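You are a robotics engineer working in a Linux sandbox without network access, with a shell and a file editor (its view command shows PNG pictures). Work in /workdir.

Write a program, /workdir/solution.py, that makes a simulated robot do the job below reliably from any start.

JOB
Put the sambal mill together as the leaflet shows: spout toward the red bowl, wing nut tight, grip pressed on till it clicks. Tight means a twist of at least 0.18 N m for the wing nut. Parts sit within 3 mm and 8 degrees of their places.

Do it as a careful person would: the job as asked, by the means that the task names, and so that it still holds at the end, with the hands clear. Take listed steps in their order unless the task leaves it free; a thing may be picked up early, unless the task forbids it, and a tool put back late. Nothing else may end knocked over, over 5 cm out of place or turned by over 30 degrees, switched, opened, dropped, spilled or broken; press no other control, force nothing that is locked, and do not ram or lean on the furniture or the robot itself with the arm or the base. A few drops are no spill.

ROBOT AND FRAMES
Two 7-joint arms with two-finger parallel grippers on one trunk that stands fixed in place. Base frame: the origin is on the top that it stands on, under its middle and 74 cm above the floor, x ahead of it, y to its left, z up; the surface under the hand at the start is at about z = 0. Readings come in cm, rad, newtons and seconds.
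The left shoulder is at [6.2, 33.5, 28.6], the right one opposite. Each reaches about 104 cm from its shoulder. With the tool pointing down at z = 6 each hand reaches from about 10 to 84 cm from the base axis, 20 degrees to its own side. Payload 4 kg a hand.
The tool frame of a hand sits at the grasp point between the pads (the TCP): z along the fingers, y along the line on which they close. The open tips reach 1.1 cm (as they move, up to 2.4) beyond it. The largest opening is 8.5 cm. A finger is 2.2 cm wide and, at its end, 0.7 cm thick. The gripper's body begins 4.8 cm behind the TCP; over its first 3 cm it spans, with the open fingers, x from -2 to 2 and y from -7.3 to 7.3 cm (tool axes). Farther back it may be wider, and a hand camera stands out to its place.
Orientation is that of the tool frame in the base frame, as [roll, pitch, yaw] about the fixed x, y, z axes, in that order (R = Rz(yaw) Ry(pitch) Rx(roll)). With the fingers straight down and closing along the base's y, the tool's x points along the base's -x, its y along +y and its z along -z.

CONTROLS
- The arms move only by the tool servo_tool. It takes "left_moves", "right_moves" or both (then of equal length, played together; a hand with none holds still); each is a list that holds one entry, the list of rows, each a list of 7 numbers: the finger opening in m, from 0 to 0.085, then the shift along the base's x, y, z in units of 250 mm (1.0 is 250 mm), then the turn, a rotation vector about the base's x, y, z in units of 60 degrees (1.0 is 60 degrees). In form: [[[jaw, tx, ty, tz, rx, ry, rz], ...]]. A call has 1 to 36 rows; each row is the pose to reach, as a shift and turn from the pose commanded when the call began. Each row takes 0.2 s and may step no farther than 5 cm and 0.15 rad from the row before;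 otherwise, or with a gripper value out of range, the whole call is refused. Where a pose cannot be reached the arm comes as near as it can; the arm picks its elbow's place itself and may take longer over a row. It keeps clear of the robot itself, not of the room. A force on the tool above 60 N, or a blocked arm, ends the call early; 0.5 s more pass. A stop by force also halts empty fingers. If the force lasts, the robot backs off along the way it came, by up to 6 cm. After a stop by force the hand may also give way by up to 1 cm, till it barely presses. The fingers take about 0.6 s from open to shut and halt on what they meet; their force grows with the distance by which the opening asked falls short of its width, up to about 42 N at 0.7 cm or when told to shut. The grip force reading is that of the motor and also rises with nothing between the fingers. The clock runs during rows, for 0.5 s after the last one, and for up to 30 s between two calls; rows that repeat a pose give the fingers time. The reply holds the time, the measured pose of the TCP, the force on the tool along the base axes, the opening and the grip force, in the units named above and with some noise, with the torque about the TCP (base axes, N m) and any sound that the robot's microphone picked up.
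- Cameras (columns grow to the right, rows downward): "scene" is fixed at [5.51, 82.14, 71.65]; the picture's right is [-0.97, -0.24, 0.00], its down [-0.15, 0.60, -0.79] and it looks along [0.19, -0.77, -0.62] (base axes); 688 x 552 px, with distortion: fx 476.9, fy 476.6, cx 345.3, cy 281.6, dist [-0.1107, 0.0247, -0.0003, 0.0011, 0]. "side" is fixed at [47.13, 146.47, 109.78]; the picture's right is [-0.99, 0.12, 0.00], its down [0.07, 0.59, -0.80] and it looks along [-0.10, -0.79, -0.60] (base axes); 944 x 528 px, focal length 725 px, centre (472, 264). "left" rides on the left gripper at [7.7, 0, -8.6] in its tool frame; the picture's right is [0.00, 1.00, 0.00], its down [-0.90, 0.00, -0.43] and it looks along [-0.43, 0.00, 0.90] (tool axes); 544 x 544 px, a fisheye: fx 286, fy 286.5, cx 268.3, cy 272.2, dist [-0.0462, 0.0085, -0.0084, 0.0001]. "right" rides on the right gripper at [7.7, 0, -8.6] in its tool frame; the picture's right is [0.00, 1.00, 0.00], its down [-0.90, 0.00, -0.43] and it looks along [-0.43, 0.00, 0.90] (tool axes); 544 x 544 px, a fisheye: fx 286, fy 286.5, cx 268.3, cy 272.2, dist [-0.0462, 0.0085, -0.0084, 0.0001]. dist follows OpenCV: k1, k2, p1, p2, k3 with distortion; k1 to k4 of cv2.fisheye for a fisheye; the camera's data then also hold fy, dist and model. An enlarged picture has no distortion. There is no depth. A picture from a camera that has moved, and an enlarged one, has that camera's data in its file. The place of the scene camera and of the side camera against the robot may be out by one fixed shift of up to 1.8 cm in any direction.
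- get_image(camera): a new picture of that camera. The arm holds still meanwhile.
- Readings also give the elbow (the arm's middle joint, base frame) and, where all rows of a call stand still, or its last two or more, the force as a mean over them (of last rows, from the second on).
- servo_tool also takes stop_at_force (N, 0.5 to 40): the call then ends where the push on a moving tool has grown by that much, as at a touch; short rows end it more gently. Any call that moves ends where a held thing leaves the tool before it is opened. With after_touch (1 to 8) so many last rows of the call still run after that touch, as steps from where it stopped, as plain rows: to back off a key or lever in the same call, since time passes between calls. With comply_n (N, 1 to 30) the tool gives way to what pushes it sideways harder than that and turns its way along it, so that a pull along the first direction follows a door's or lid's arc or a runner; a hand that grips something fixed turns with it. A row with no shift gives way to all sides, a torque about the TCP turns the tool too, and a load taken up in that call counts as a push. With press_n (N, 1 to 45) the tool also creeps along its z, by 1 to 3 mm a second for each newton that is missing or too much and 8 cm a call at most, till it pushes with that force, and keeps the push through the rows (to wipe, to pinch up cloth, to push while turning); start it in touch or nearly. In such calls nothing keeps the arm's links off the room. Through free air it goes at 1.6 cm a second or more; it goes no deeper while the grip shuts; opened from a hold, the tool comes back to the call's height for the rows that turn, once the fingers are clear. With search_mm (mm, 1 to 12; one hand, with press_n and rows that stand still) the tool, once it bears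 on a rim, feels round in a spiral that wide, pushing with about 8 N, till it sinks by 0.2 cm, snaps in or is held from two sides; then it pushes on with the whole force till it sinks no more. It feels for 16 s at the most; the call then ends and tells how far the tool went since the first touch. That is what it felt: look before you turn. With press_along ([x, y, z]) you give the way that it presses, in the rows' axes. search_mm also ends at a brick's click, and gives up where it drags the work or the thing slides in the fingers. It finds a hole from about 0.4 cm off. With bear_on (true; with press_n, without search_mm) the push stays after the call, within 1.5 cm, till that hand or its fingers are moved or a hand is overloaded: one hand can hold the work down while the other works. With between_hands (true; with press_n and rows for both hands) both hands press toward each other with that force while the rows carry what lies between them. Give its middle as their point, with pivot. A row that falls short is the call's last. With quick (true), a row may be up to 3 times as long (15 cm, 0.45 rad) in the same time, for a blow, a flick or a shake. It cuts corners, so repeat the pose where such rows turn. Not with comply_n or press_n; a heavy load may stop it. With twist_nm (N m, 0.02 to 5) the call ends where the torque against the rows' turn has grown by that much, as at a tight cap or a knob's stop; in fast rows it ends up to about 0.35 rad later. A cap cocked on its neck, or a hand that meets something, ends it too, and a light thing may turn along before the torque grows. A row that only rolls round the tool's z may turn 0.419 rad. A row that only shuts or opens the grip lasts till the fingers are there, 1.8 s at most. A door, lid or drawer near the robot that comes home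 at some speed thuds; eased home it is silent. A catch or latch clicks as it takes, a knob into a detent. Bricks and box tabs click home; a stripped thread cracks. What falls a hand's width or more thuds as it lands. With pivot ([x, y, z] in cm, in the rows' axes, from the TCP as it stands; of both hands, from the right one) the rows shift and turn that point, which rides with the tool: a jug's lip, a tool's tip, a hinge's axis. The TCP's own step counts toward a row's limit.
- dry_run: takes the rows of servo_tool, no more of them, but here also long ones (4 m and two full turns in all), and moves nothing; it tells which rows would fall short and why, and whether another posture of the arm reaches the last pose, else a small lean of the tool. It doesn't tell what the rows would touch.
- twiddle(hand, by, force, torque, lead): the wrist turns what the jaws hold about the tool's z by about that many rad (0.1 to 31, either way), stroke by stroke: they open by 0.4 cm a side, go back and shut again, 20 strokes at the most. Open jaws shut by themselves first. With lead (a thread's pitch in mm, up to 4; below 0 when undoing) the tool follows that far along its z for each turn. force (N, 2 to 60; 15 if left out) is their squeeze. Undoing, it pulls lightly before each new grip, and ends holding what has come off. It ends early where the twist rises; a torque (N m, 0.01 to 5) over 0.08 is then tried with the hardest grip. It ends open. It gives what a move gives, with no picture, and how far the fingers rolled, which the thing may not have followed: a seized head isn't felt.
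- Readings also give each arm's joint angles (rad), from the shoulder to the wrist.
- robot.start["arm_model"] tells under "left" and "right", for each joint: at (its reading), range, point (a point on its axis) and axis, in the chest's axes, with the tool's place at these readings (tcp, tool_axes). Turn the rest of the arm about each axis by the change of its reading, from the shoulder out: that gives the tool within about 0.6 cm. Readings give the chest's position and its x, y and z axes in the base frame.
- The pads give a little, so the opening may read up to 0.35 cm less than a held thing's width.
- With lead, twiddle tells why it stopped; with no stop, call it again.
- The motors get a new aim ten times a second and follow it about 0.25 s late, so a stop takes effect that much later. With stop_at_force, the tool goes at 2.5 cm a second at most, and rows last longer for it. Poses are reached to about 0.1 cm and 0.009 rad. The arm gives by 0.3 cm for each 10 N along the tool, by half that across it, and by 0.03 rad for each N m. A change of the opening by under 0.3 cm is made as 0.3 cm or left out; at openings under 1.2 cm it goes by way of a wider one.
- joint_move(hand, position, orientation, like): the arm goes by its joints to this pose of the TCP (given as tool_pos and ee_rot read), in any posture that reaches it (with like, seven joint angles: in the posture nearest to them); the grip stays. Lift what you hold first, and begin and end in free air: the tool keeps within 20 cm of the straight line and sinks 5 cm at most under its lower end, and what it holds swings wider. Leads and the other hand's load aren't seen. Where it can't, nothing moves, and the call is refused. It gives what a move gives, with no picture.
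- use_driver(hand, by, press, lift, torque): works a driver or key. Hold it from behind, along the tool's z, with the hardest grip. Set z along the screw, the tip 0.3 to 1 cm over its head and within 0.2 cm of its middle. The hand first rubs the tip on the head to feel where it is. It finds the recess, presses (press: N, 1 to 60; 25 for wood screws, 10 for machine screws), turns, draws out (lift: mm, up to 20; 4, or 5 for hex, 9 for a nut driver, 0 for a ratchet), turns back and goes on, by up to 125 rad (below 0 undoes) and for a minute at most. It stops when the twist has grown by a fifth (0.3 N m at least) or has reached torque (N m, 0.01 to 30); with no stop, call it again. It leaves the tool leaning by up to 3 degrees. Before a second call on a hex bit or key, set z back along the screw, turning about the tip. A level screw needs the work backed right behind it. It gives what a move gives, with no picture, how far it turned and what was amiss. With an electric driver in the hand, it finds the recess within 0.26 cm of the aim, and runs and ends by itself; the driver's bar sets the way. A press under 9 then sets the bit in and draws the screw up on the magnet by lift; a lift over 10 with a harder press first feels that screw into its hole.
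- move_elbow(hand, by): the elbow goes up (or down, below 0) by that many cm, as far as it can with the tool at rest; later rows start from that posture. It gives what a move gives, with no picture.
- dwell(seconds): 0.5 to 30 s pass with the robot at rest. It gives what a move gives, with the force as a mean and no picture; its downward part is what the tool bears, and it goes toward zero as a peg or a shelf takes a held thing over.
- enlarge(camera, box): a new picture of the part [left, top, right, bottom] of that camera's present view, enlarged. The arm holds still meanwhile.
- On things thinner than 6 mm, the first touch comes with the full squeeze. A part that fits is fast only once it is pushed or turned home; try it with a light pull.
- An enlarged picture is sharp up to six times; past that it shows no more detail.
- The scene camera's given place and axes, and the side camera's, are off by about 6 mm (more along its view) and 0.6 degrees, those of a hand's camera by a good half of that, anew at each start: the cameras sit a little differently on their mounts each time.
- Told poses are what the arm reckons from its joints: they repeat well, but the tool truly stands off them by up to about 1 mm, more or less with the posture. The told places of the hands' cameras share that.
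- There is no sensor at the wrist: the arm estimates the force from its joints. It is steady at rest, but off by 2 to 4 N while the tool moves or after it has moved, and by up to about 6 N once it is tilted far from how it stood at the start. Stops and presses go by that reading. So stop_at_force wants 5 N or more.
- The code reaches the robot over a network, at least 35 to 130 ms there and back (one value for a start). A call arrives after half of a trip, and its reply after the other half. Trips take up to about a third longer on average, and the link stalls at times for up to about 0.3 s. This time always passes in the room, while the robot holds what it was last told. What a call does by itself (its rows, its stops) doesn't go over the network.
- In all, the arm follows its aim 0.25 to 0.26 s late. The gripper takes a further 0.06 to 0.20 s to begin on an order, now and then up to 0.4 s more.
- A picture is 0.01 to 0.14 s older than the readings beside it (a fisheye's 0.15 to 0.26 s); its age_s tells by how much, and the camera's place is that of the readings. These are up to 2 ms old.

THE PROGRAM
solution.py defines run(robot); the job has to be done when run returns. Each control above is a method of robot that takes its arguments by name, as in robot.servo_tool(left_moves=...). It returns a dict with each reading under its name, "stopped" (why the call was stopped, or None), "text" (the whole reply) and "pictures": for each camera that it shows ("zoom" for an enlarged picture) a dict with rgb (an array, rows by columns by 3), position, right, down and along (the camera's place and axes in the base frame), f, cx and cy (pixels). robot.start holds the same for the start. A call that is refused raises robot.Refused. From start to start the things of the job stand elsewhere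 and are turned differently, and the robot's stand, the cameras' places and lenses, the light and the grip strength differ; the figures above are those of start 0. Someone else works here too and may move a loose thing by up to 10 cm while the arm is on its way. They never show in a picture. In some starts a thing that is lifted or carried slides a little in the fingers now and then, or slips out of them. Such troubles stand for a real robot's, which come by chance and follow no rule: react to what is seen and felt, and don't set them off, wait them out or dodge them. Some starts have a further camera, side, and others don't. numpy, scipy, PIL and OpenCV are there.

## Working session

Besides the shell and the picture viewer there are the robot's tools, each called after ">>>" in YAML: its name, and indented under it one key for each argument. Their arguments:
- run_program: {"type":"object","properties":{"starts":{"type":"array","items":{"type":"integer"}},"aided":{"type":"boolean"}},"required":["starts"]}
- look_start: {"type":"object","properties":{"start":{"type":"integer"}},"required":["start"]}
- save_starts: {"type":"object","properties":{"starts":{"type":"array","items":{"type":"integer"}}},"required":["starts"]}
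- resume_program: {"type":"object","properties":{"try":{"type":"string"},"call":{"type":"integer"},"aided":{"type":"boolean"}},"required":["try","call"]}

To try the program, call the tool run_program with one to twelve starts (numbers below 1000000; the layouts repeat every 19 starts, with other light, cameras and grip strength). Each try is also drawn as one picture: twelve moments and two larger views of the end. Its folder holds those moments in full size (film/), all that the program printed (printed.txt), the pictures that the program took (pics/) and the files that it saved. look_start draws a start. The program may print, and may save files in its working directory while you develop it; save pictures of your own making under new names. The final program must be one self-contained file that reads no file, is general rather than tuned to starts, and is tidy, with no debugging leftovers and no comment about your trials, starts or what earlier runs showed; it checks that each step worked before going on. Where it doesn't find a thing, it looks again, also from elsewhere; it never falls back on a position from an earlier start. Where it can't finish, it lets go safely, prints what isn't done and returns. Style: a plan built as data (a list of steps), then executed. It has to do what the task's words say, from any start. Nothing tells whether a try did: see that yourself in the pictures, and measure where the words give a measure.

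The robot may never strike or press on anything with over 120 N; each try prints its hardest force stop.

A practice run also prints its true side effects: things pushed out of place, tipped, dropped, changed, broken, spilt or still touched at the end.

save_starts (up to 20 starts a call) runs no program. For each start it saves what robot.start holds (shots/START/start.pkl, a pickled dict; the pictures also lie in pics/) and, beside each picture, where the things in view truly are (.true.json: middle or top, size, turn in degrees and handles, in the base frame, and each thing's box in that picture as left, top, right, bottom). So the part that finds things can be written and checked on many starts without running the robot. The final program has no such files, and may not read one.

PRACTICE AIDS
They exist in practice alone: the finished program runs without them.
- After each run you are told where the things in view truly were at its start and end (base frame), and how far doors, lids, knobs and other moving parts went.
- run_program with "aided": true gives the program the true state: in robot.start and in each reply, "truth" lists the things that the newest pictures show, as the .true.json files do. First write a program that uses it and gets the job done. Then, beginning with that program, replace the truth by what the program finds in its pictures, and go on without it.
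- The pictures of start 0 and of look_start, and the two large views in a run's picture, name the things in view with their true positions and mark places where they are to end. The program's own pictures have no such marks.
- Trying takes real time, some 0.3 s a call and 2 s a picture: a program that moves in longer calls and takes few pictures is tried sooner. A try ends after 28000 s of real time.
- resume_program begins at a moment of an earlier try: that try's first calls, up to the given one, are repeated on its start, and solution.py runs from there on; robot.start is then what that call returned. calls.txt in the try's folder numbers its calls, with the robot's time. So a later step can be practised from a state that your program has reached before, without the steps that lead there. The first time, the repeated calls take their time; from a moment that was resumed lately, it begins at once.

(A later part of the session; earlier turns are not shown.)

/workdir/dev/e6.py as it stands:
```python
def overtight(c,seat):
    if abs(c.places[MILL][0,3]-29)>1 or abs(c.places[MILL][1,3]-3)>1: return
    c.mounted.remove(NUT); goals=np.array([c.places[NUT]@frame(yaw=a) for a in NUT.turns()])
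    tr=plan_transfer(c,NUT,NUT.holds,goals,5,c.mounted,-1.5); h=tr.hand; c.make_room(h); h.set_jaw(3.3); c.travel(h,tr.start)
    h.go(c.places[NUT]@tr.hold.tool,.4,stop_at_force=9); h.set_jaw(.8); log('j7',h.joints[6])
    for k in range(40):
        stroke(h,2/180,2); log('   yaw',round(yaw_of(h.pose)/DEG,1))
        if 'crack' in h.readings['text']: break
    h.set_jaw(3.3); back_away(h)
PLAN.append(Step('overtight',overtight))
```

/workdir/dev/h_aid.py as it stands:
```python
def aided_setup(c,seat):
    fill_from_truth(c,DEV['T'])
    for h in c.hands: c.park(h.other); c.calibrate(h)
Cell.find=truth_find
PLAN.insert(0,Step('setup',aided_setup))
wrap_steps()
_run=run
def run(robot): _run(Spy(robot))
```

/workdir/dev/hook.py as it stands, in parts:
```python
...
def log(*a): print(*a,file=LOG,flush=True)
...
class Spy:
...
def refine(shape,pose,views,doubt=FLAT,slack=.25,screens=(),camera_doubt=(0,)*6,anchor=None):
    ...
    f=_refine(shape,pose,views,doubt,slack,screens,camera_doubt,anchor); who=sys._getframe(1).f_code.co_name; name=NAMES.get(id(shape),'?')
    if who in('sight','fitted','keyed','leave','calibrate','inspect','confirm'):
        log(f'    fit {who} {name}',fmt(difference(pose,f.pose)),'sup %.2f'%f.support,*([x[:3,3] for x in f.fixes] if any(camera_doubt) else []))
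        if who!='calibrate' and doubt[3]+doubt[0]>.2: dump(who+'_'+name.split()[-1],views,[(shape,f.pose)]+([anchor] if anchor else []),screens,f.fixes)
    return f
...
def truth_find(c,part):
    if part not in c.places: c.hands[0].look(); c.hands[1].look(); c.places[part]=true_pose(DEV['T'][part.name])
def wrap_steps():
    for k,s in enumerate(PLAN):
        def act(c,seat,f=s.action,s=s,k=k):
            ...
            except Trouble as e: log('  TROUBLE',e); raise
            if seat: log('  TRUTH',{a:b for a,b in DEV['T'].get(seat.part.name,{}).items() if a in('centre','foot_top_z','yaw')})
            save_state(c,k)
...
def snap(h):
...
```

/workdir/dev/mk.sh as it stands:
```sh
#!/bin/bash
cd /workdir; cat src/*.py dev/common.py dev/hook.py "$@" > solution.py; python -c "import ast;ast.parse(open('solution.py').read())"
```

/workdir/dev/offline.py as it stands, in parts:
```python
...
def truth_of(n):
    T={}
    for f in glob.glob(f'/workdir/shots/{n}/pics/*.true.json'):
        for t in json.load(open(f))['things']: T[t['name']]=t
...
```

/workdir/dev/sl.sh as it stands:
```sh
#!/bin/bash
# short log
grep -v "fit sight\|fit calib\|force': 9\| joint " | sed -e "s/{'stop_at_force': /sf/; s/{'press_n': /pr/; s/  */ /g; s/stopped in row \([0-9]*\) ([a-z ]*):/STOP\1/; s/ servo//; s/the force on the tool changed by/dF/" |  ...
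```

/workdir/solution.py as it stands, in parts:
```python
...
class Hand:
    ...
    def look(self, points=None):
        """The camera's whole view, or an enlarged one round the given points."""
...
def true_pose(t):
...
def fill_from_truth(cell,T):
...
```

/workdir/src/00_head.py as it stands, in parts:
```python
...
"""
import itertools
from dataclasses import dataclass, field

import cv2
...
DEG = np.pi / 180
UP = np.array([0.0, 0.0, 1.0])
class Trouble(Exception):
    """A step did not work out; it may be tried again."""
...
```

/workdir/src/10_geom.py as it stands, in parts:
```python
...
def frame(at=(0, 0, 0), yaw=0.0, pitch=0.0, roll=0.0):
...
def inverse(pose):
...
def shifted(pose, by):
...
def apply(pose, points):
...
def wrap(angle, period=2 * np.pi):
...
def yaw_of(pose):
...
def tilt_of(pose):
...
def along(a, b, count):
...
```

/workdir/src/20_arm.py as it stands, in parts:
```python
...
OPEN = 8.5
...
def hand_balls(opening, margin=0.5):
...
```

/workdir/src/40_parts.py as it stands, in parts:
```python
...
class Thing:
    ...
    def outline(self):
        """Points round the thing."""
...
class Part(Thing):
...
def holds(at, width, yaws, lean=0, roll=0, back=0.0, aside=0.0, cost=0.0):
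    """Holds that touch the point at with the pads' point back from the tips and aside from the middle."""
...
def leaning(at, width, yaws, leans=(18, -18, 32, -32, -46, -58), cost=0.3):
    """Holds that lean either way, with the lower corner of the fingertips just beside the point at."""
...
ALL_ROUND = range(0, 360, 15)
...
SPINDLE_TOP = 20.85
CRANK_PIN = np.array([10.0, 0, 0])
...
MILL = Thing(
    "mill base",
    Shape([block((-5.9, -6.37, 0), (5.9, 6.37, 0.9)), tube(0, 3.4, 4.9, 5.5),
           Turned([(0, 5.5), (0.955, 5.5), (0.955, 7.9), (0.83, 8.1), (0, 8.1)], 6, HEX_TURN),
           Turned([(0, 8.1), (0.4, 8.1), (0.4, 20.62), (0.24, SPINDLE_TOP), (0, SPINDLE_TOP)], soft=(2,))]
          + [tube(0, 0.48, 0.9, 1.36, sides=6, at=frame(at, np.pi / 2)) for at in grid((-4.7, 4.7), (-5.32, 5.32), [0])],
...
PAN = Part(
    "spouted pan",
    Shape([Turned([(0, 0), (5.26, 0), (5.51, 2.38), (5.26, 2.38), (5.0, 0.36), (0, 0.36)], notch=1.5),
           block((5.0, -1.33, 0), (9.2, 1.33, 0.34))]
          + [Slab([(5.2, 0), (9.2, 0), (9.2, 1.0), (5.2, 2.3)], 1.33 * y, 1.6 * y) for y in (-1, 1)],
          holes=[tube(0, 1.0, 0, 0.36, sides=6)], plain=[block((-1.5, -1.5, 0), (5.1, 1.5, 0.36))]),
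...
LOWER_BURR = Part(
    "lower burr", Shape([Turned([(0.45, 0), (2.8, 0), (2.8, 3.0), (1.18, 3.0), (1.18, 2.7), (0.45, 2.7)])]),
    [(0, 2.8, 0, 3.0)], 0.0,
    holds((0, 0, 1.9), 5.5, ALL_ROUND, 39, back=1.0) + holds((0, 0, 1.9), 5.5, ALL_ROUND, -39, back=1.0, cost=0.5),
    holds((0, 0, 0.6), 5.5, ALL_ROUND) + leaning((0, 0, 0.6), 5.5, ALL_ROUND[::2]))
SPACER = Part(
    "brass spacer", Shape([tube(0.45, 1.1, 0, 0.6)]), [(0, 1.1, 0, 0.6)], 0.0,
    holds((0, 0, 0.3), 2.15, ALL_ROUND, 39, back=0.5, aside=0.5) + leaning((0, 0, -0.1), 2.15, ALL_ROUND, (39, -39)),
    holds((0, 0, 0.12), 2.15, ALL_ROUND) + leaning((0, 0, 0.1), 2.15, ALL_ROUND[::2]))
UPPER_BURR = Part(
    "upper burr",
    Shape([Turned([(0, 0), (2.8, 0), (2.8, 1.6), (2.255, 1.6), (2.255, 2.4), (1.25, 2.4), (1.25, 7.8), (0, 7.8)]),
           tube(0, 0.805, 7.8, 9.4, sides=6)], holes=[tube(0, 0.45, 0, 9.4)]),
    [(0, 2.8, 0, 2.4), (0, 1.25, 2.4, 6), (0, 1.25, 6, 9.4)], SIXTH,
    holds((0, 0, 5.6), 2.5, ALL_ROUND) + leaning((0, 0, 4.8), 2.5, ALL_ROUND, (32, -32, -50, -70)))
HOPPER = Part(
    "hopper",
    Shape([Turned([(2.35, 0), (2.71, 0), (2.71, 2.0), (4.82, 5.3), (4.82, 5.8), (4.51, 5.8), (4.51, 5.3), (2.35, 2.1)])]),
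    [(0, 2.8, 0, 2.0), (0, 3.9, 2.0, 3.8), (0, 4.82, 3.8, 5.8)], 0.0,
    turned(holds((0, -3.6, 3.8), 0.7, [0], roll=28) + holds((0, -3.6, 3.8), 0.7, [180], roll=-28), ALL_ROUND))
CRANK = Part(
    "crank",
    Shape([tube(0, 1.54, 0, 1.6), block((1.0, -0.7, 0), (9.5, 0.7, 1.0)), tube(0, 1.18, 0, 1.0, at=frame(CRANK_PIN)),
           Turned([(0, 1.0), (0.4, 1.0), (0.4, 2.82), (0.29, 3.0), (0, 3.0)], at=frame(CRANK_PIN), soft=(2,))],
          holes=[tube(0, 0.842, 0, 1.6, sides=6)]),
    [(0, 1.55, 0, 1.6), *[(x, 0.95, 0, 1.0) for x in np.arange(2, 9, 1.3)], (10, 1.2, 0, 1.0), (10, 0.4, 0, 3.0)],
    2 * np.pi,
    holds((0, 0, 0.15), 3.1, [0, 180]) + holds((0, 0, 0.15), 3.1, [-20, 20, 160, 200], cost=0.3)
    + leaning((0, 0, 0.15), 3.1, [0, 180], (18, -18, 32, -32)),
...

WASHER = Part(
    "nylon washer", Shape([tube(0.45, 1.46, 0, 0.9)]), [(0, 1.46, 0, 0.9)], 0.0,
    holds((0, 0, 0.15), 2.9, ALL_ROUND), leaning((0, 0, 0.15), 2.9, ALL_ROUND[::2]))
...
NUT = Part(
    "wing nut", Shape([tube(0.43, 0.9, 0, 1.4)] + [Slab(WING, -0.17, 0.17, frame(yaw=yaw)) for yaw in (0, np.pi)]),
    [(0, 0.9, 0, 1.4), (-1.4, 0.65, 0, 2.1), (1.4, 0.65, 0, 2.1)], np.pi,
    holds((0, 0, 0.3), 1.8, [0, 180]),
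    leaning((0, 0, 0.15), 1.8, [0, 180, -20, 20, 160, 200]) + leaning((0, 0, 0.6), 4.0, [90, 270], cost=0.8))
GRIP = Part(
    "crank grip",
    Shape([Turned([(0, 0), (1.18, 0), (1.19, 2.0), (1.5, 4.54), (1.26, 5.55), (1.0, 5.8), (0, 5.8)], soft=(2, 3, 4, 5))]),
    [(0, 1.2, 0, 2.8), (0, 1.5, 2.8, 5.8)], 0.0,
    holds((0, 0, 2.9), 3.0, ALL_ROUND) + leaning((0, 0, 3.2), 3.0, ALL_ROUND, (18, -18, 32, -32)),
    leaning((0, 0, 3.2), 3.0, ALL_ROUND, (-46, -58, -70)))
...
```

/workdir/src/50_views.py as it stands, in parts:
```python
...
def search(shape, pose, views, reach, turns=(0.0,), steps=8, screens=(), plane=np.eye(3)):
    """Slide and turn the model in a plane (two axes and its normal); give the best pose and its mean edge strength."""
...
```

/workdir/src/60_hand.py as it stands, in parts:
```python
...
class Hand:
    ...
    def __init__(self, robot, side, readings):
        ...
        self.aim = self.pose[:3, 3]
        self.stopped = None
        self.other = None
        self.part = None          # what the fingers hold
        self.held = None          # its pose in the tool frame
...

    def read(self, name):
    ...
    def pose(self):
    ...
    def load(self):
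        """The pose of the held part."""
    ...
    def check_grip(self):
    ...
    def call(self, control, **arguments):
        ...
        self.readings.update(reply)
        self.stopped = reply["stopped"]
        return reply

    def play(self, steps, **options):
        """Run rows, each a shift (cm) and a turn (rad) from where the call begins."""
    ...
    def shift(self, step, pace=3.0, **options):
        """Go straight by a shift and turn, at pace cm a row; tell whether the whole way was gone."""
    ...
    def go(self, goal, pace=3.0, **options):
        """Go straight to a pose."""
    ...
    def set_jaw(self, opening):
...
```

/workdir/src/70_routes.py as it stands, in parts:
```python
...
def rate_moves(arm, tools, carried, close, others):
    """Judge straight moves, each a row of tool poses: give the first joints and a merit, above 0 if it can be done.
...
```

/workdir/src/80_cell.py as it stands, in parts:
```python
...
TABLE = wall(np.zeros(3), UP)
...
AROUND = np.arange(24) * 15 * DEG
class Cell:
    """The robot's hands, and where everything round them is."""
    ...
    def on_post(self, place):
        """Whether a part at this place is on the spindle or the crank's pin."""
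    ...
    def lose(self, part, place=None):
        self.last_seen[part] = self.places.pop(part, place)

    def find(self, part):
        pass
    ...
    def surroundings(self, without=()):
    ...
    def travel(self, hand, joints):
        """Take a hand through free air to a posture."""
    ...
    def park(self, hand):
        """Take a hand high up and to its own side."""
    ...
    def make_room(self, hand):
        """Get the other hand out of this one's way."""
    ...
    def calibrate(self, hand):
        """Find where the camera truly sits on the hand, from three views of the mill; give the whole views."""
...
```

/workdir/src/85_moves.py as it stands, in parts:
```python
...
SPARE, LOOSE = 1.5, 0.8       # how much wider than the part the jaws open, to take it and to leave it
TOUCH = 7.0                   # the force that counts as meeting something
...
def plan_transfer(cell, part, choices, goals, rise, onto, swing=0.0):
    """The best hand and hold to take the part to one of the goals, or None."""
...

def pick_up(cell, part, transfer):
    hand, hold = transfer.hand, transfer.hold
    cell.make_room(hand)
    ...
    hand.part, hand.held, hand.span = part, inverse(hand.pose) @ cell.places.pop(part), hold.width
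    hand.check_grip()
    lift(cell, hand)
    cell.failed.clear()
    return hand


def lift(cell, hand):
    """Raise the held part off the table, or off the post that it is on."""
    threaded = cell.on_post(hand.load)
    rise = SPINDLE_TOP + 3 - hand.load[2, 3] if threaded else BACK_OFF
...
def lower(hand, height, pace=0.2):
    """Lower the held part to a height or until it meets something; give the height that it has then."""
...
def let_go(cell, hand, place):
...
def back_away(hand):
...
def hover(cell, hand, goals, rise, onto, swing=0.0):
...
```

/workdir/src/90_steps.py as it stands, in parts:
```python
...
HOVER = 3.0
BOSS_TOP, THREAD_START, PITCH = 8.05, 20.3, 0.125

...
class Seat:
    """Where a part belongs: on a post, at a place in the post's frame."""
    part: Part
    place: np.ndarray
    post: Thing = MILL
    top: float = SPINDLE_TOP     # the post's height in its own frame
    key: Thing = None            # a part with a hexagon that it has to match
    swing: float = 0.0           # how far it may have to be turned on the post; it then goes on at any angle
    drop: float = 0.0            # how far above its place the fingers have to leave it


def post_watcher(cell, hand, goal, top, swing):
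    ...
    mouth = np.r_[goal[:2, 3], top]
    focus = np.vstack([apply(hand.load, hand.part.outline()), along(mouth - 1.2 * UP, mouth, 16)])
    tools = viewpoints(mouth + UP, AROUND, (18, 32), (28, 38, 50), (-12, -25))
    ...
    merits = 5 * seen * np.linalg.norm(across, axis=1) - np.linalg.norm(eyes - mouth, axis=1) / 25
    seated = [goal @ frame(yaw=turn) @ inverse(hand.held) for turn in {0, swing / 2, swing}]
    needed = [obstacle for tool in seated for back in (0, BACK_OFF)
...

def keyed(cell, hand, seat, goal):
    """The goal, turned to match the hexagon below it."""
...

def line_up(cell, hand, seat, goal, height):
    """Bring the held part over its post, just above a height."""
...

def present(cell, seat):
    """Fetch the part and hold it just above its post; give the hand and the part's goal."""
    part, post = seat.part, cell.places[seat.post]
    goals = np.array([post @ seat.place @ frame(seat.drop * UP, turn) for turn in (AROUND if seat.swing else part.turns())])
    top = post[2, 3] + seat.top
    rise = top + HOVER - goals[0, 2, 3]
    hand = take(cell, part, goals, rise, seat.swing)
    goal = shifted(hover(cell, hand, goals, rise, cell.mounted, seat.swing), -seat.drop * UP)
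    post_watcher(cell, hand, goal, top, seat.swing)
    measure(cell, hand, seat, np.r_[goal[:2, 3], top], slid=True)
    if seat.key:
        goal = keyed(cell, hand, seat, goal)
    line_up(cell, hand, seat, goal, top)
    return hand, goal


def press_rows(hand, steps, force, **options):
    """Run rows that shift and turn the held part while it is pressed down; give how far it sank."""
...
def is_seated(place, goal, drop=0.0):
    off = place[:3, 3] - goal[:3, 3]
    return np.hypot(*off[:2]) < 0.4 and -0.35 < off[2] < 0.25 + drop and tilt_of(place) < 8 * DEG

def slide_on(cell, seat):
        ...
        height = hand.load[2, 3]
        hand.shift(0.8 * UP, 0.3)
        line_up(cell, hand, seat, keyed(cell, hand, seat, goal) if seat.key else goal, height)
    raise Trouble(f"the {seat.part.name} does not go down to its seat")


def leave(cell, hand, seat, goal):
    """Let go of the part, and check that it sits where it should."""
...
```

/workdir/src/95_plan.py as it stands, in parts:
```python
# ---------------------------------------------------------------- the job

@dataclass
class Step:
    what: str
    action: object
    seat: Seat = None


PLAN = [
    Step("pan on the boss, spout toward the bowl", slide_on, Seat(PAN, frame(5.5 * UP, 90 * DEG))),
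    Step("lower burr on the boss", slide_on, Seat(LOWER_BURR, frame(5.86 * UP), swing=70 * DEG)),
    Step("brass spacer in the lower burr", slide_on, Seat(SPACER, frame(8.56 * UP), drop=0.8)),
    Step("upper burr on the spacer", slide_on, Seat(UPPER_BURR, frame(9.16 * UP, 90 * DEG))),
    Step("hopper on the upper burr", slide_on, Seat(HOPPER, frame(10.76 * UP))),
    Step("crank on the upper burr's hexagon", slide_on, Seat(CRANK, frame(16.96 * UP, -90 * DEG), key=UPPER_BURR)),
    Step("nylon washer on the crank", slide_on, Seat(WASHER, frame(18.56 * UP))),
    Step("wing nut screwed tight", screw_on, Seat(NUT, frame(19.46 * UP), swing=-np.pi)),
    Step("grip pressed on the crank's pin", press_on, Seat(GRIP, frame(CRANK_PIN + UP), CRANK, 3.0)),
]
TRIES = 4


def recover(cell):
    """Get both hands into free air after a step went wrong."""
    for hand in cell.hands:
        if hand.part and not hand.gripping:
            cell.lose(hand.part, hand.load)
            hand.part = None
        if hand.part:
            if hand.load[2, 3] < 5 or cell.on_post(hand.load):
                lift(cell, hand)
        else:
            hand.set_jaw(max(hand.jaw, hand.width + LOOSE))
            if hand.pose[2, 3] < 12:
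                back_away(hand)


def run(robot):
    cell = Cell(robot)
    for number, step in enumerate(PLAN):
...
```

```bash
cd /workdir; for r in 015_start0 016_start0 018_start0 018_start14 017_start3; do echo "## $r"; awk '/== crank/{f=1;next} /^==/{f=0} f' runs/$r/log.txt | dev/sl.sh 128 | grep -v "^\[.*\] r \[.*w 8.5" | head -22; done
```

```text
## 015_start0
## 016_start0
## 018_start0
[215 454s] l [20.71 -1.85 24.09] F [ 0.9 -1.1 0.7] Mz 0.04 w 4.56 
[225 478s] l [ 41.53 -29.55 2.71] F [0.9 0. 1.9] Mz 0.04 w 2.88 
[226 479s] l [ 41.57 -29.56 4.73] z=2.02 F [ 0.2 1.3 -0.7] Mz -0.07 w 2.88 
[227 481s] l [ 41.59 -29.56 11.81] z=9.10 F [-0.4 1.4 -0.4] Mz 0.08 w 2.88 
 fit fitted crank [ 0.07 -0.02 0.02] [ 0.4 0.5 -1.1] sup 0.77 [0.02 0.08 0.07] [0. 0.03 0.04]
 fit fitted crank [0.07 0.12 0.07] [ 0.4 0.5 -1.1] sup 0.77 [0.02 0.08 0.07] [0. 0.03 0.04]
 fit keyed upper burr [-0. -0. 0.01] [0. 0. 1.6] sup 0.78 [-0.04 0.03 0.03] [-0.03 -0.04 -0.04]
[241 516s] l sf12.0} [28.9 2.6 24.33] z=21.64 F [-1.6 0.3 0.3] Mz 0.05 w 2.88 
 fit fitted crank [-0.07 -0.02 0.02] [ 0.1 -0. 0.1] sup 0.73 [0.07 0.06 0.02] [0. 0.05 0.06]
[244 517s] l sf12.0} [28.88 2.61 23.85] z=21.18 F [-1.5 -0.2 0.2] Mz -0.03 w 2.88 
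[245 523s] l sf7.0} [28.95 2.66 19.74] z=17.07 F [0.6 1.6 5.5] Mz 0.02 w 2.88 
 fit fitted crank [ 0.04 -0. -0.04] [ 0.2 -1.2 0.2] sup 0.76 [0.02 0.04 0.05] [-0.03 -0.01 -0.14]
[248 525s] l [28.95 2.67 19.74] F [1.1 1.4 1. ] Mz 0.01 w 3.92 
[249 527s] l [28.86 -0.17 28.08] F [-0.4 0.4 0.3] Mz -0.12 w 3.92 
 fit leave crank [ 0.02 -0.06 0.17] [ 4.8 -0.5 0.4] sup 0.79
 TRUTH {'centre': [29.0, -2.1, 18.2], 'yaw': -90.0, 'foot_top_z': [16.2, 20.2]}
STATE 6 251
## 018_start14
[216 501s] l [ 8.81 -3.95 24.26] F [ 0. 0.7 -0.5] Mz -0.15 w 4.56 
[227 520s] l [-12.69 -25.79 2.5 ] F [0.6 0.1 1.6] Mz -0.15 w 2.69 
[228 522s] l [-12.67 -25.8 4.54] z=2.04 F [-0.2 0. -2.9] Mz -0.1 w 2.69 
[229 523s] l [-12.75 -25.76 11.54] z=9.04 F [-1.1 0.5 -3.1] Mz -0.07 w 2.69 
 fit fitted crank [-0.11 0.07 0.08] [ 1.6 -1.5 2.6] sup 0.84 [-0.01 0.13 -0.04] [-0.01 0.02 -0.23]
 fit fitted crank [0.03 0.14 0.38] [ 1.5 -1.5 2.6] sup 0.84 [-0.01 0.13 -0.04] [-0.01 0.02 -0.22]
 fit keyed upper burr [-0.05 0.02 -0.04] [0. 0. 1.] sup 0.81 [-0.04 -0.01 -0.03] [ 0. -0.03 -0.06]
[240 546s] l sf12.0} [15.65 2.88 24.07] z=21.65 F [ 0.9 1.1 -0.1] Mz 0.05 w 2.64 
 fit fitted crank [-0.02 -0.01 -0.02] [ 0. -0. 0.] sup 0.80 [-0.02 0.13 -0.03] [-0.02 0.05 -0.1 ]
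[243 548s] l sf12.0} [15.65 2.9 23.65] z=21.22 F [-0.9 0.3 0.2] Mz -0.02 w 2.64 
[244 554s] l sf7.0} [15.68 2.89 19.48] z=17.05 F [-2.5 0.3 -0.3] Mz -0.1 w 2.64 STOP23 dF as much as was asked; the commanded po
 fit fitted crank [ 0.09 0.04 -0. ] [-0.3 -1. 0.1] sup 0.81 [-0.04 0.06 -0.04] [-0.05 0.07 0.04]
[247 556s] l [15.69 2.89 19.48] F [-1.8 0.4 -0.6] Mz -0.12 w 3.91 
[248 558s] l [15.96 3.16 28.51] F [ 0.1 -0.4 -1. ] Mz -0.12 w 3.91 
 fit leave crank [ 0.03 -0.05 0.1 ] [ 2.2 -2.4 0.3] sup 0.59
 TRUTH {'centre': [12.0, -0.8, 18.2], 'yaw': -135.0, 'foot_top_z': [16.2, 20.2]}
STATE 6 250
## 017_start3
[253 504s] r [12.25 4.88 24.3 ] F [-0.9 0.2 0.6] Mz 0.24 w 3.07 
[265 530s] r [ 37.45 -36.92 2.83] F [0.4 1.4 0.7] Mz 0.26 w 1.58 
[266 531s] r [ 37.51 -36.93 4.87] z=2.04 F [0.1 1.7 0. ] Mz -0.12 w 1.58 
[267 532s] r [ 37.51 -36.95 11.91] z=9.08 F [ 0. 2.5 -1.7] Mz 0.04 w 1.58 
[271 548s] r sf7.0} [51.38 28.2 4.31] z=1.47 F [ 1.4 -1.2 -0.2] Mz -0.01 w 1.58 
[272 550s] r sf7.0} [51.41 28.25 2.83] z=-0.01 F [-1.2 -2.5 2.7] Mz 0.03 w 1.58 
[273 552s] r [51.4 28.22 2.71] F [-0.9 -3.5 2. ] Mz 0.01 w 2.44 
[274 553s] r [49.02 26.77 11.28] F [ 0.9 -2.2 1.3] Mz 0.2 w 2.41 
[278 563s] l [35.03 46.49 42.58] F [ 0.2 -0.6 0.2] Mz -0.1 w 4.65 
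[288 581s] l [56.16 30.95 2.59] F [-0.6 -1.2 3.7] Mz -0.06 w 2.87 
[289 582s] l [56.15 30.96 4.54] z=1.95 F [-0.4 -0.1 -1.7] Mz -0.13 w 2.87 
[290 584s] l [56.13 30.97 11.53] z=8.94 F [ 0.9 0.4 -1.9] Mz -0.1 w 2.87 
[293 593s] r [ 35.01 -46.52 42.55] F [ 0.9 0.7 -1.3] Mz 0.03 w 8.48 
 fit fitted crank [ 0.19 0.15 -0.06] [-1.6 -1.8 0.7] sup 0.43 [-0.05 -0.01 0.17] [-0.01 0.02 -0.04]
 fit fitted crank [0.2 0.13 0.11] [-0.7 -0.4 0.5] sup 0.85 [-0.04 0.07 -0.01] [-0.02 -0.02 -0.22]
 fit keyed upper burr [-0.03 -0.01 -0. ] [0. 0. 1.6] sup 0.70 [ 0.03 0.02 -0.01] [-0.01 -0.04 -0.04]
[300 608s] l sf12.0} [18.96 -1.85 24.18] z=21.69 F [ 0. -1.3 -1.1] Mz -0.14 w 2.87 
[301 609s] l sf12.0} [18.92 -1.75 24.14] z=21.65 F [ 1. -1.4 -1.3] Mz -0.11 w 2.87 
 fit fitted crank [-0.02 -0.01 -0.04] [ 0.2 0.1 -0.1] sup 0.78 [-0.03 0.07 0.01] [-0.04 0.05 0.02]
[304 612s] l sf12.0} [18.99 -1.87 23.73] z=21.20 F [ 0.4 -0.1 -1. ] Mz -0.02 w 2.87 
[305 612s] l sf12.0} [18.99 -1.73 23.76] z=21.24 F [ 1.1 -0.4 -0.2] Mz -0.18 w 2.87 
[306 618s] l sf7.0} [18.99 -1.73 19.58] z=17.06 F [ 0.5 -0.2 -0.6] Mz -0.1 w 2.87 STOP23 dF as much as was asked; the commanded 
```

```bash
cd /workdir; for r in 017_start0 017_start3 017_start14 018_start0 018_start7 018_start14; do grep "fit leave" runs/$r/log.txt | sed 's/  */ /g; s/ fit leave//' | cut -c1-75; done | sort | awk '{printf "%s\n",$0}'
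```

```text
 brass spacer [ 0.04 0. -0.11] [ 0.3 -0.2 -0. ] sup 0.63
 brass spacer [ 0.04 0.04 -0.04] [-0.2 0.3 -0. ] sup 0.80
 brass spacer [ 0.05 -0.01 0.01] [ 0.4 -0.1 -0. ] sup 0.87
 brass spacer [ 0.07 -0.14 0.11] [-6.6 3.5 0. ] sup 0.56
 brass spacer [ 0.1 -0.03 0.11] [-4.4 -7.1 -0. ] sup 0.69
 brass spacer [-0.06 0.06 -0. ] [ 0.4 0.2 -0. ] sup 0.84
 crank [ 0.02 -0.06 0.17] [ 4.8 -0.5 0.4] sup 0.79
 crank [ 0.03 -0.05 0.1 ] [ 2.2 -2.4 0.3] sup 0.59
 crank [ 0.1 -0.03 0.11] [ 4.8 -0.8 0.3] sup 0.79
 crank [-0.04 0. 0.15] [ 4.3 -0.6 0.1] sup 0.83
 crank grip [ 0.08 -0.37 -0.25] [ 0. -4. 0.] sup 0.30
 crank grip [ 0.1 -0.26 -0.75] [1.8 0.8 0. ] sup 0.68
 hopper [ 0.02 -0.03 -0.01] [ 0.3 -0.1 -0. ] sup 0.89
 hopper [-0.02 -0.03 0.03] [-0.2 0. 0. ] sup 0.81
 hopper [-0.03 0.13 0.02] [ 0.8 -0.1 0. ] sup 0.55
 hopper [-0.07 -0.01 -0. ] [0.5 0.1 0. ] sup 0.59
 hopper [-0.17 -0.01 0.16] [-0.6 0.1 0. ] sup 0.53
 lower burr [ 0.01 -0.17 0.14] [ 0. -0.1 -0. ] sup 0.83
 lower burr [ 0.04 0.2 -0.1 ] [ 0.5 -0.5 -0. ] sup 0.72
 lower burr [ 0.05 -0.17 0.02] [-0.1 0.2 -0. ] sup 0.70
 lower burr [ 0.1 -0.08 0. ] [ 0. -0.1 -0. ] sup 0.72
 lower burr [0. 0.09 0.04] [0.3 0.2 0. ] sup 0.77
 lower burr [0.01 0.08 0.04] [0.3 0.3 0. ] sup 0.79
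 nylon washer [ 0.02 -0.03 0.11] [ 3.3 0.9 -0. ] sup 0.79
 nylon washer [-0.01 -0.01 -0.03] [ 2.6 -3.6 -0. ] sup 0.73
 nylon washer [-0.03 0.02 0.17] [ 4.6 -0.6 -0. ] sup 0.89
 nylon washer [0.06 0.06 0.14] [ 4.6 0.9 -0. ] sup 0.90
 spouted pan [ 0.02 -0.01 -0.03] [ 0.2 0.3 -0.3] sup 0.83
 spouted pan [ 0.03 0.02 -0. ] [0.1 0.3 0.1] sup 0.80
 spouted pan [ 0.05 -0.05 -0.04] [ 0.1 0.1 -0.1] sup 0.81
 spouted pan [-0.03 0.05 0.01] [ 0.3 -0.3 -0.1] sup 0.77
 spouted pan [-0.17 -0.08 0.28] [0.7 0.3 0. ] sup 0.61
 spouted pan [0. 0.07 0.02] [ 1.5 -1. -0.2] sup 0.66
 upper burr [-0. -0.03 0.04] [ 0. -0. 0.3] sup 0.82
 upper burr [-0.08 -0.02 0.07] [0.2 0.1 0.1] sup 0.78
 upper burr [-0.14 0.01 0.15] [-0.1 0.1 -3.6] sup 0.64
 upper burr [0.02 0.04 0.06] [-0.1 -0. 0.6] sup 0.70
 upper burr [0.03 0.03 0.05] [ 0.1 -0.1 0.4] sup 0.81
 wing nut [ 0.04 -0.1 0.59] [-0.7 -0.7 0.8] sup 0.63
 wing nut [0.08 0.02 0.61] [-0.1 0.5 0.5] sup 0.59
```

```bash
cd /workdir; python - <<'EOF'
import re
p='src/40_parts.py'; s=open(p).read()
a=s.index("    holds((0, 0, 0.15), 3.1, [0, 180]) + holds"); b=s.index("WASHER = Part(")
s=s[:a]+'''    holds((3.1, 0, 0.15), 1.6, [0, 180]) + leaning((3.4, 0, 0.15), 1.6, [0, 180], (18, -18, 32, -32)),
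    leaning((4.8, 0, 0.15), 1.6, [0, 180]) + leaning((0, 0, 0.15), 2.9, [-30, 30, 150, 210], cost=1.0)
    + leaning((10, 0, 1.15), 0.8, ALL_ROUND[::2], cost=1.5))

'''+s[b:]
open(p,'w').write(s)

p='src/60_hand.py'; s=open(p).read()
s=s.replace('''        self.stopped = reply["stopped"]
        return reply
''','''        self.stopped = reply["stopped"]
        self.sounds += re.findall(r"heard: (.*)", reply["text"])
        return reply
''').replace('''        self.stopped = None
''','''        self.stopped = None
        self.sounds = []
''')
open(p,'w').write(s)
p='src/00_head.py'; s=open(p).read(); s=s.replace("import itertools\n","import itertools\nimport re\n"); open(p,'w').write(s)

p='src/85_moves.py'; s=open(p).read()
s=s.replace('''def pick_up(cell, part, transfer):
    hand, hold''','''def grasp(cell, part, transfer):
    """Close in on the part, looking again on the way, and shut the fingers on it."""
    hand, hold''').replace('''    hand.check_grip()
    lift(cell, hand)
    cell.failed.clear()
    return hand
''','''    hand.check_grip()
    return hand


def pick_up(cell, part, transfer):
    lift(cell, grasp(cell, part, transfer))
    cell.failed.clear()
    return transfer.hand
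''')
open(p,'w').write(s)

p='src/90_steps.py'; s=open(p).read()
s=s.replace('''    """Where a part belongs: on a post, at a place in the post's frame."""
    part: Part
    place: np.ndarray
    post: Thing = MILL
    top: float = SPINDLE_TOP     # the post's height in its own frame
    key: Thing = None            # a part with a hexagon that it has to match
''','''    """Where a part belongs."""
    part: Part
    place: np.ndarray            # in the frame of the base
    base: Thing = MILL           # any other than the mill is free to turn on the spindle
    post: Thing = MILL           # what it slides onto
    top: float = SPINDLE_TOP     # the post's height in its own frame
''')
a=s.index("def keyed("); b=s.index("def line_up(")
s=s[:a]+'''def follow_base(cell, hand, seat, goal):
    """Measure how the seat's base stands turned on the spindle; give the goal turned with it."""
    base, place = seat.base, cell.places[seat.base]
    if base is MILL:
        return goal
    views, screens = both_views(hand, apply(place, base.outline()[-32:] * 1.15)), cell.screens(base)
    guess = search(base.shape, place, views, 0.2, np.arange(-30, 30, 2) * DEG, 2, screens)[0]
    fit = refine(base.shape, guess, views, (0.1, 0.1, 0.1, 0, 0, 0.1), 0.3, screens, (0.08, 0.08, 0.08, 0, 0, 0))
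    cell.places[base] = place @ frame(yaw=wrap(yaw_of(fit.pose) - yaw_of(place), base.period))
    return cell.places[base] @ inverse(place) @ goal


'''+s[b:]
a=s.index("def present("); b=s.index("def press_rows(")
s=s[:a]+'''def present(cell, seat):
    """Fetch the part and hold it just above its post; give the hand and the part's goal."""
    turns = AROUND if seat.swing else seat.part.turns()
    goals = np.array([cell.places[seat.base] @ seat.place @ frame(seat.drop * UP, turn) for turn in turns])
    top = cell.places[seat.post][2, 3] + seat.top
    rise = top + HOVER - goals[0, 2, 3]
    hand = take(cell, seat.part, goals, rise, seat.swing)
    goal = shifted(hover(cell, hand, goals, rise, cell.mounted, seat.swing), -seat.drop * UP)
    post_watcher(cell, hand, goal, top, seat.swing)
    goal = follow_base(cell, hand, seat, goal)
    measure(cell, hand, seat, np.r_[goal[:2, 3], top], slid=True)
    line_up(cell, hand, seat, goal, top)
    return hand, goal


'''+s[b:]
s=s.replace("keyed(cell, hand, seat, goal) if seat.key else goal, height)","goal, height)")
s=s.replace('''        hand.shift(0.8 * UP, 0.3)
''','''        hand.shift(0.8 * UP, 0.3)
        goal = follow_base(cell, hand, seat, goal)
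''')
s=s.replace("tilt_of(place) < 8 * DEG","tilt_of(place) < (8 + 15 * drop) * DEG")
a=s.index("def leave(")
s=s[:a]+'''def inspect(cell, hand, seat, drop):
    """Check with both cameras that the part is on its seat, or within drop above it."""
    part, guess = seat.part, cell.places[seat.part]
    goal, screens = cell.places[seat.base] @ seat.place, cell.screens(part)
    views = both_views(hand, apply(guess, part.outline() * 1.2))
    fit = refine(part.shape, guess, views, (0.3, 0.3, 0.5, 0.05, 0.05, 0.1 * bool(part.period)), 0.6, screens)
    turn = wrap(yaw_of(fit.pose) - yaw_of(goal), part.period or 2 * np.pi)
    if fit.support < 0.4:
        cell.lose(part)
        raise Trouble(f"the {part.name} is not to be seen on the mill")
    if not is_seated(fit.pose, goal, drop + 0.15) or part is PAN and abs(turn) > 6 * DEG:
        cell.places[part] = fit.pose
        raise Trouble(f"the {part.name} is not on its seat")
    cell.places[part] = goal @ frame(np.clip(fit.pose[2, 3] - goal[2, 3], 0, drop) * UP, turn)


def leave(cell, hand, seat, goal):
    let_go(cell, hand, goal)
    inspect(cell, hand, seat, seat.drop)
    cell.mounted.append(seat.part)


# ---------------------------------------------------------------- the wing nut and the grip

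THREAD_START, PITCH = 20.3, 0.125
TIGHT = 0.3                   # N m; what is asked for, and the error of the arm's reading on top
DOWN = [0, 0, -1]


def stroke(hand, share, rows, **options):
    """Turn the held nut by a share of half a turn, following its thread; give the share that it went."""
    before = yaw_of(hand.pose)
    hand.play(np.arange(1, rows + 1)[:, None] * (0, 0, -PITCH / 2, 0, 0, -np.pi) * share / rows, **options)
    return (wrap(before - yaw_of(hand.pose) - np.pi / 2) + np.pi / 2) / np.pi


def regrip(hand, before):
    """Open the fingers, turn back by half a turn, and take the nut again.

    A nut held off its middle drags the hand round, so the middle is halfway to where the hand was before.
    """
    middle = (before + hand.pose[:3, 3]) / 2
    hand.set_jaw(5.5)
    hand.play(np.arange(1, 9)[:, None] / 8 * np.r_[(middle - hand.aim)[:2], 0, 0, 0, np.pi])
    hand.set_jaw(hand.span - 1.0)
    hand.check_grip()


def start_nut(cell, seat):
    """Turn the nut onto the thread until a light pull no longer lifts it."""
    hand, _ = present(cell, seat)
    for _ in range(3):
        if lower(hand, THREAD_START - 0.3, 0.1) > THREAD_START + 0.25:
            feel_in(hand)
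        before = hand.pose[:3, 3]
        stroke(hand, 1, 20, press_n=4.0, press_along=DOWN)
        height = hand.load[2, 3]
        hand.shift(0.5 * UP, 0.1, stop_at_force=TOUCH)
        if hand.load[2, 3] < height + 0.25:
            cell.mounted.append(NUT)
            return regrip(hand, before)
        stroke(hand, -1, 10)
    raise Trouble("the wing nut does not take the thread")


def tighten_nut(cell, seat):
    """Run the nut down by half turns until it twice in a row stands up to the twist."""
    hand = next((hand for hand in cell.hands if hand.part is NUT), None)
    if not hand:
        transfer = plan_transfer(cell, NUT, NUT.holds, cell.places[NUT][None], HOVER, cell.mounted, seat.swing)
        if not transfer:
            raise Trouble("neither hand can turn the wing nut")
        hand = grasp(cell, NUT, transfer)
    left, before, stops = 1.0, hand.pose[:3, 3], 0
    for _ in range(45):
        if left < 0.02:
            regrip(hand, before)
            left, before = left + 1, hand.pose[:3, 3]
        if stops:
            went = stroke(hand, 0.08, 16, twist_nm=TIGHT)
        else:
            far = hand.load[2, 3] > seat.place[2, 3] + 0.3
            went = stroke(hand, left, int(np.ceil(min(left, 1) * (12 if far else 36))), twist_nm=TIGHT)
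        log('   went', round(went*180,1)); snap(hand)
        left, stops = left - went, stops + 1 if hand.stopped else 0
        if stops == 2:
            dev_tight(cell, hand)
            let_go(cell, hand, hand.load)
            return inspect(cell, hand, seat, 0.0)
    raise Trouble("the wing nut does not get tight")


def press_grip(cell, seat):
    """Press on the top of the grip with the shut fingertips until it snaps home."""
    top = cell.places[GRIP] @ frame(GRIP.outline()[:, 2].max() * UP)
    pushes = [hold for lean in (0, 18, -18, 32, -32)
              for hold in holds((0, 0, 0), 0.0, ALL_ROUND, lean, aside=1.1 * np.sign(lean), cost=abs(lean) / 20)]
    tools = top @ np.array([push.tool for push in pushes])
    paths = np.stack([shifted(tools, height * UP) for height in (5, 2, -1)], 1)
    rated = [rate_moves(hand.arm, paths, hand_balls(0.0), [TABLE], cell.surroundings([GRIP]) + [hand.other.arm.column])
             for hand in cell.hands]
    merits = np.array([(merit > 0) * (merit + 2 - [push.cost for push in pushes]) for _, merit in rated])
    if not merits.any():
        raise Trouble("neither hand can press on the grip")
    side, best = np.unravel_index(merits.argmax(), merits.shape)
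    hand = cell.hands[side]
    cell.make_room(hand)
    hand.set_jaw(0.0)
    cell.travel(hand, rated[side][0][best])
    hand.go(shifted(tools[best], UP), 1.0, stop_at_force=TOUCH + 2)
    hand.shift(-2.0 * UP, 0.2, stop_at_force=TOUCH)
    hand.sounds.clear()
    for force in (15, 21, 27, 33, 40):
        hand.play(np.zeros((5, 6)), press_n=force, press_along=DOWN)
        snapped = any("snap" in sound or "click" in sound for sound in hand.sounds)
        if snapped:
            break
    hand.shift(6 * UP, 1.0)
    hand.set_jaw(OPEN)
    post_watcher(cell, hand, top, top[2, 3] - 3, 0.0)
    inspect(cell, hand, seat, 0.0)
'''
s=s.replace('BOSS_TOP, THREAD_START, PITCH = 8.05, 20.3, 0.125','BOSS_TOP = 8.05')
s=s.replace('''    focus = np.vstack([apply(hand.load, hand.part.outline()), along(mouth - 1.2 * UP, mouth, 16)])''','''    focus = np.vstack([along(mouth - 1.2 * UP, mouth, 16)] + ([apply(hand.load, hand.part.outline())] if hand.part else []))''')
s=s.replace('''    seated = [goal @ frame(yaw=turn) @ inverse(hand.held) for turn in {0, swing / 2, swing}]''','''    seated = [goal @ frame(yaw=turn) @ inverse(hand.held) for turn in {0, swing / 2, swing} if hand.part]''')
open(p,'w').write(s)

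open('src/95_plan.py','w').write('''# ---------------------------------------------------------------- the job

@dataclass
class Step:
    what: str
    action: object
    seat: Seat = None


NUT_SEAT = Seat(NUT, frame(19.46 * UP), swing=-195 * DEG)
GRIP_SEAT = Seat(GRIP, frame(CRANK_PIN + UP), base=CRANK, post=CRANK, top=3.0, drop=0.8)
PLAN = [
    Step("pan on the boss, spout toward the bowl", slide_on, Seat(PAN, frame(5.5 * UP, 90 * DEG))),
    Step("lower burr on the boss", slide_on, Seat(LOWER_BURR, frame(5.86 * UP), swing=70 * DEG)),
    Step("brass spacer in the lower burr", slide_on, Seat(SPACER, frame(8.56 * UP), drop=0.8)),
    Step("upper burr on the spacer", slide_on, Seat(UPPER_BURR, frame(9.16 * UP, 90 * DEG))),
    Step("hopper on the upper burr", slide_on, Seat(HOPPER, frame(10.76 * UP))),
    Step("crank on the upper burr's hexagon", slide_on, Seat(CRANK, frame(7.8 * UP, 180 * DEG), base=UPPER_BURR)),
    Step("nylon washer on the crank", slide_on, Seat(WASHER, frame(18.56 * UP))),
    Step("wing nut started on the thread", start_nut, NUT_SEAT),
    Step("wing nut tight", tighten_nut, NUT_SEAT),
    Step("grip on the crank's pin", slide_on, GRIP_SEAT),
    Step("grip pressed home", press_grip, GRIP_SEAT),
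]
TRIES = 5


def recover(cell):
    """Get both hands into free air after a step went wrong."""
    for hand in cell.hands:
        if hand.part in cell.mounted:
            let_go(cell, hand, hand.load)
        elif hand.gripping:
            if hand.load[2, 3] < 5 or cell.on_post(hand.load):
                lift(cell, hand)
        else:
            if hand.part:
                cell.lose(hand.part, hand.load)
                hand.part = None
                hand.set_jaw(hand.span + LOOSE)
            if hand.pose[2, 3] < 12:
                back_away(hand)


def clear_hands(cell):
    """Put down whatever is still held, and take the hands away."""
    for hand in cell.hands:
        try:
            if hand.gripping:
                set_down(cell, hand, free_spots(cell, hand.part, hand.load[:3, 3]))
            cell.park(hand)
        except Trouble as trouble:
            print(f"Clearing the {hand.side} hand: {trouble}")


def run(robot):
    cell = Cell(robot)
    number, failures = 0, [0] * len(PLAN)
    while number < len(PLAN) and failures[number] < TRIES:
        step = PLAN[number]
        try:
            if any(failures):
                recover(cell)
            step.action(cell, step.seat)
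            number += 1
        except Trouble as trouble:
            print(f"{step.what}: {trouble}")
            failures[number] += 1
            number = min([number] + [k for k, earlier in enumerate(PLAN) if earlier.seat and earlier.seat.part not in cell.mounted])
    clear_hands(cell)
    print("Not done: " + "; ".join(step.what for step in PLAN[number:]) if number < len(PLAN) else "The mill is assembled.")
''')
EOF
grep -n "DOWN\|press_along" src/*.py
```

```text
src/90_steps.py:101:    hand.play(steps, press_n=force, press_along=[0, 0, -1], **options)
src/90_steps.py:182:DOWN = [0, 0, -1]
src/90_steps.py:211:        stroke(hand, 1, 20, press_n=4.0, press_along=DOWN)
src/90_steps.py:269:        hand.play(np.zeros((5, 6)), press_n=force, press_along=DOWN)
```

```bash
cd /workdir; python - <<'EOF'
p='src/95_plan.py'; s=open(p).read()
s=s.replace('''    number, failures = 0, [0] * len(PLAN)
''','''    number, failures, troubled = 0, [0] * len(PLAN), False
''').replace('''            if any(failures):
                recover(cell)
            step.action(cell, step.seat)
            number += 1
''','''            if troubled:
                recover(cell)
            step.action(cell, step.seat)
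            number, troubled = number + 1, False
''').replace('''            failures[number] += 1
''','''            failures[number], troubled = failures[number] + 1, True
''')
open(p,'w').write(s)
p='src/80_cell.py'; s=open(p).read()
s=s.replace('''        self.last_seen[part] = self.places.pop(part, place)
''','''        self.last_seen[part] = self.places.pop(part, place)
        self.mounted = [thing for thing in self.mounted if thing is not part]
''')
open(p,'w').write(s)
p='src/90_steps.py'; s=open(p).read()
s=s.replace("DOWN = [0, 0, -1]\n","").replace("BOSS_TOP = 8.05","BOSS_TOP = 8.05\nDOWN = [0, 0, -1]").replace("press_along=[0, 0, -1]","press_along=DOWN")
s=s.replace('''    hand.sounds.clear()
''','').replace('''        snapped = any("snap" in sound or "click" in sound for sound in hand.sounds)
''','''        snapped = any("snap" in sound or "click" in sound for sound in hand.sounds + hand.other.sounds)
''').replace('''top[2, 3] - 3, 0.0)
    inspect(cell, hand, seat, 0.0)
''','''top[2, 3] - 3, 0.0)
    inspect(cell, hand, seat, 0.0)
    if not snapped:
        raise Trouble("the grip did not click")
''')
open(p,'w').write(s)
p='dev/hook.py'; s=open(p).read()
s=s.replace("'keyed','leave'","'follow_base'").replace("if who!='calibrate' and doubt[3]+doubt[0]>.2:","if who!='calibrate' and (who!='sight' or f.support<.6):")
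s=s.replace('''    if part not in c.places: c.hands[0].look(); c.hands[1].look(); c.places[part]=true_pose(DEV['T'][part.name])''',
'''    if part not in c.places:
        c.hands[0].look(); c.hands[1].look(); c.robot.get_image(camera='scene'); t=DEV['T'][part.name]; log('  FIND',t); c.places[part]=true_pose(t)
        if t.get('tilt',0)>20: print('DROPPED',t); raise SystemExit''')
s=s.replace("if a in('centre','foot_top_z','yaw')","if a in('centre','foot_top_z','yaw','tilt')")
s+='''def dev_tight(c,h): log('   TIGHT z',h.load[2,3].round(2))
'''
open(p,'w').write(s)
import pickle,glob,json
L={}
for n in range(19):
    T={}
    for f in glob.glob(f'shots/{n}/pics/*.true.json'):
        for t in json.load(open(f))['things']: T[t['name']]=t
    T.update({k:v for k,v in pickle.load(open(f'surv/{n}.pkl','rb'))['truth'].items() if k not in T})
    L[n]={k:{a:b for a,b in t.items() if a!='box'} for k,t in T.items()}
    if len(T)<11: print(n,len(T),[k for k in L[0] if k not in T])
open('dev/layouts.py','w').write('LAYOUTS='+repr(L)+'\n')
open('dev/h_aid.py','w').write('''def aided_setup(c,seat):
    T=DEV['T']; n=min(LAYOUTS,key=lambda n:np.median([np.linalg.norm(np.subtract(t['centre'],LAYOUTS[n][k]['centre'])) for k,t in T.items() if k in LAYOUTS[n]]))
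    log('layout',n); T.update({k:v for k,v in LAYOUTS[n].items() if k not in T})
    fill_from_truth(c,T)
    for h in c.hands: c.park(h.other); c.calibrate(h)
Cell.find=truth_find
PLAN.insert(0,Step('setup',aided_setup))
wrap_steps()
_run=run
def run(robot):
    try: _run(Spy(robot))
    except SystemExit: pass
''')
open('dev/e6.py','w').write('''def overtight(c,seat):
    tr=plan_transfer(c,NUT,NUT.holds,c.places[NUT][None],3,c.mounted,-2.0)
    if not tr: return
    h=grasp(c,NUT,tr); y0=yaw_of(h.pose); out=[]
    for k in range(36):
        m=[]
        for _ in range(4): r=c.robot.dwell(seconds=.5); m.append(r[h.side+'_moment'][2])
        out.append('%.0f:%.2f'%(wrap(y0-yaw_of(h.pose))/DEG,np.mean(m)))
        if k%6==0: snap(h)
        if any('crack' in s for s in h.sounds) or abs(np.mean(m))>2: break
        stroke(h,3/180,3)
    log('OVER',' '.join(out),h.sounds); let_go(c,h,h.load)
PLAN.append(Step('overtight',overtight))
''')
EOF
dev/mk.sh dev/layouts.py dev/e6.py dev/h_aid.py; python -m pyflakes solution.py 2>/dev/null | head; timeout 500 python dev/t_plan.py 1 2 3 5 6 7 9 12 16 2>&1 | tail -12 | cut -c1-250
```

```text
1 spout:l18w0.4 lower:l39 brass:l39 upper:l0 hoppe:l28 crank:STAGE l18w1.6 nylon:l0 wing:STAGE l46w1.8 wing:STAGE l0w1.8 crank:l18 crank:r0 (9s)
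2 spout:r18w0.4 lower:l39 brass:l39 upper:l32 hoppe:l28 crank:STAGE r0w1.6 nylon:l0 wing:r0w1.8 wing:STAGE l0w1.8 crank:r18 crank:l0 (9s)
3 spout:r10w3.2 lower:l39 brass:l39 upper:l0 hoppe:l28 crank:STAGE r18w1.6 nylon:l0 wing:r0w1.8 wing:STAGE l0w1.8 crank:r18 crank:l0 (10s)
5 spout:l18w0.4 lower:r39 brass:l39 upper:l0 hoppe:l28 crank:STAGE l0w1.6 nylon:STAGE l18 wing:r0w1.8 wing:STAGE l0w1.8 crank:r18 crank:l0 (10s)
6 spout:r18w0.4 lower:r39 brass:l39 upper:l0 hoppe:l28 crank:STAGE l18w0.8 nylon:l0 wing:STAGE l32w1.8 wing:STAGE l0w1.8 crank:r0 crank:r0 (10s)
7 spout:l18w0.4 lower:l39 brass:l39 upper:r0 hoppe:l28 crank:STAGE l0w1.6 nylon:r0 wing:l0w1.8 wing:STAGE l0w1.8 crank:l18 crank:r0 (8s)
9 spout:l18w0.4 lower:STAGE l0 brass:r39 upper:l32 hoppe:l28 crank:STAGE r0w1.6 nylon:r0 wing:STAGE l18w1.8 wing:STAGE r0w1.8 crank:l32 crank:r18 (17s)
12 spout:l18w0.4 lower:l39 brass:l39 upper:l0 hoppe:l28 crank:STAGE l18w2.9 nylon:l0 wing:STAGE r18w1.8 wing:STAGE l0w1.8 crank:r18 crank:l0 (10s)
16 spout:r10w3.2 lower:l39 brass:l39 upper:l0 hoppe:l28 crank:STAGE r46w1.6 nylon:l0 wing:STAGE r18w1.8 wing:STAGE l0w1.8 crank:r0 crank:l0 (12s)
```

```bash
cd /workdir; cat dev/t_plan.py
```

```text
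exec(open('/workdir/dev/offline.py').read())
for n in map(int,sys.argv[1:]):
    cell=Cell(FakeRobot(n)); T=truth_of(n)
    fill_from_truth(cell,T); mill=cell.places[MILL]; out=[]; t=time.time()
    seats=[s.seat for s in PLAN if s.seat]
    if len(seats)<9: seats+=[Seat(NUT,frame(19.46*UP),swing=-np.pi),Seat(GRIP,frame(CRANK_PIN+UP),CRANK,3.0)]
    for s in seats:
        p=s.part; post=cell.places[s.post]
        goals=np.array([post@s.place@frame((0,0,s.drop),yaw=a) for a in p.turns() ] if not s.swing else [post@s.place@frame(yaw=a) for a in AROUND])
        if p in cell.places:
            tr=plan_transfer(cell,p,p.holds,goals,post[2,3]+s.top+3-goals[0][2,3],list(cell.mounted),s.swing); tag=''
            if not tr:
                tag='STAGE '; tr=plan_transfer(cell,p,[*p.holds,*p.spare_holds],free_spots(cell,p,cell.places[p][:3,3]),5.0,[])
            out.append(f'{p.name.split()[0][:5]}:'+tag+(f'{tr.hand.side[0]}{np.arccos(min(1,-tr.hold.tool[2,2]))/DEG:.0f}'+(f'w{tr.hold.width}' if p in (PAN,CRANK,NUT) else '') if tr else 'NONE'))
        else: out.append(p.name[:7]+':?')
        cell.places[p]=goals[0]; cell.mounted.append(p)
    print(n,*out,f'({time.time()-t:.0f}s)',flush=True)
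```

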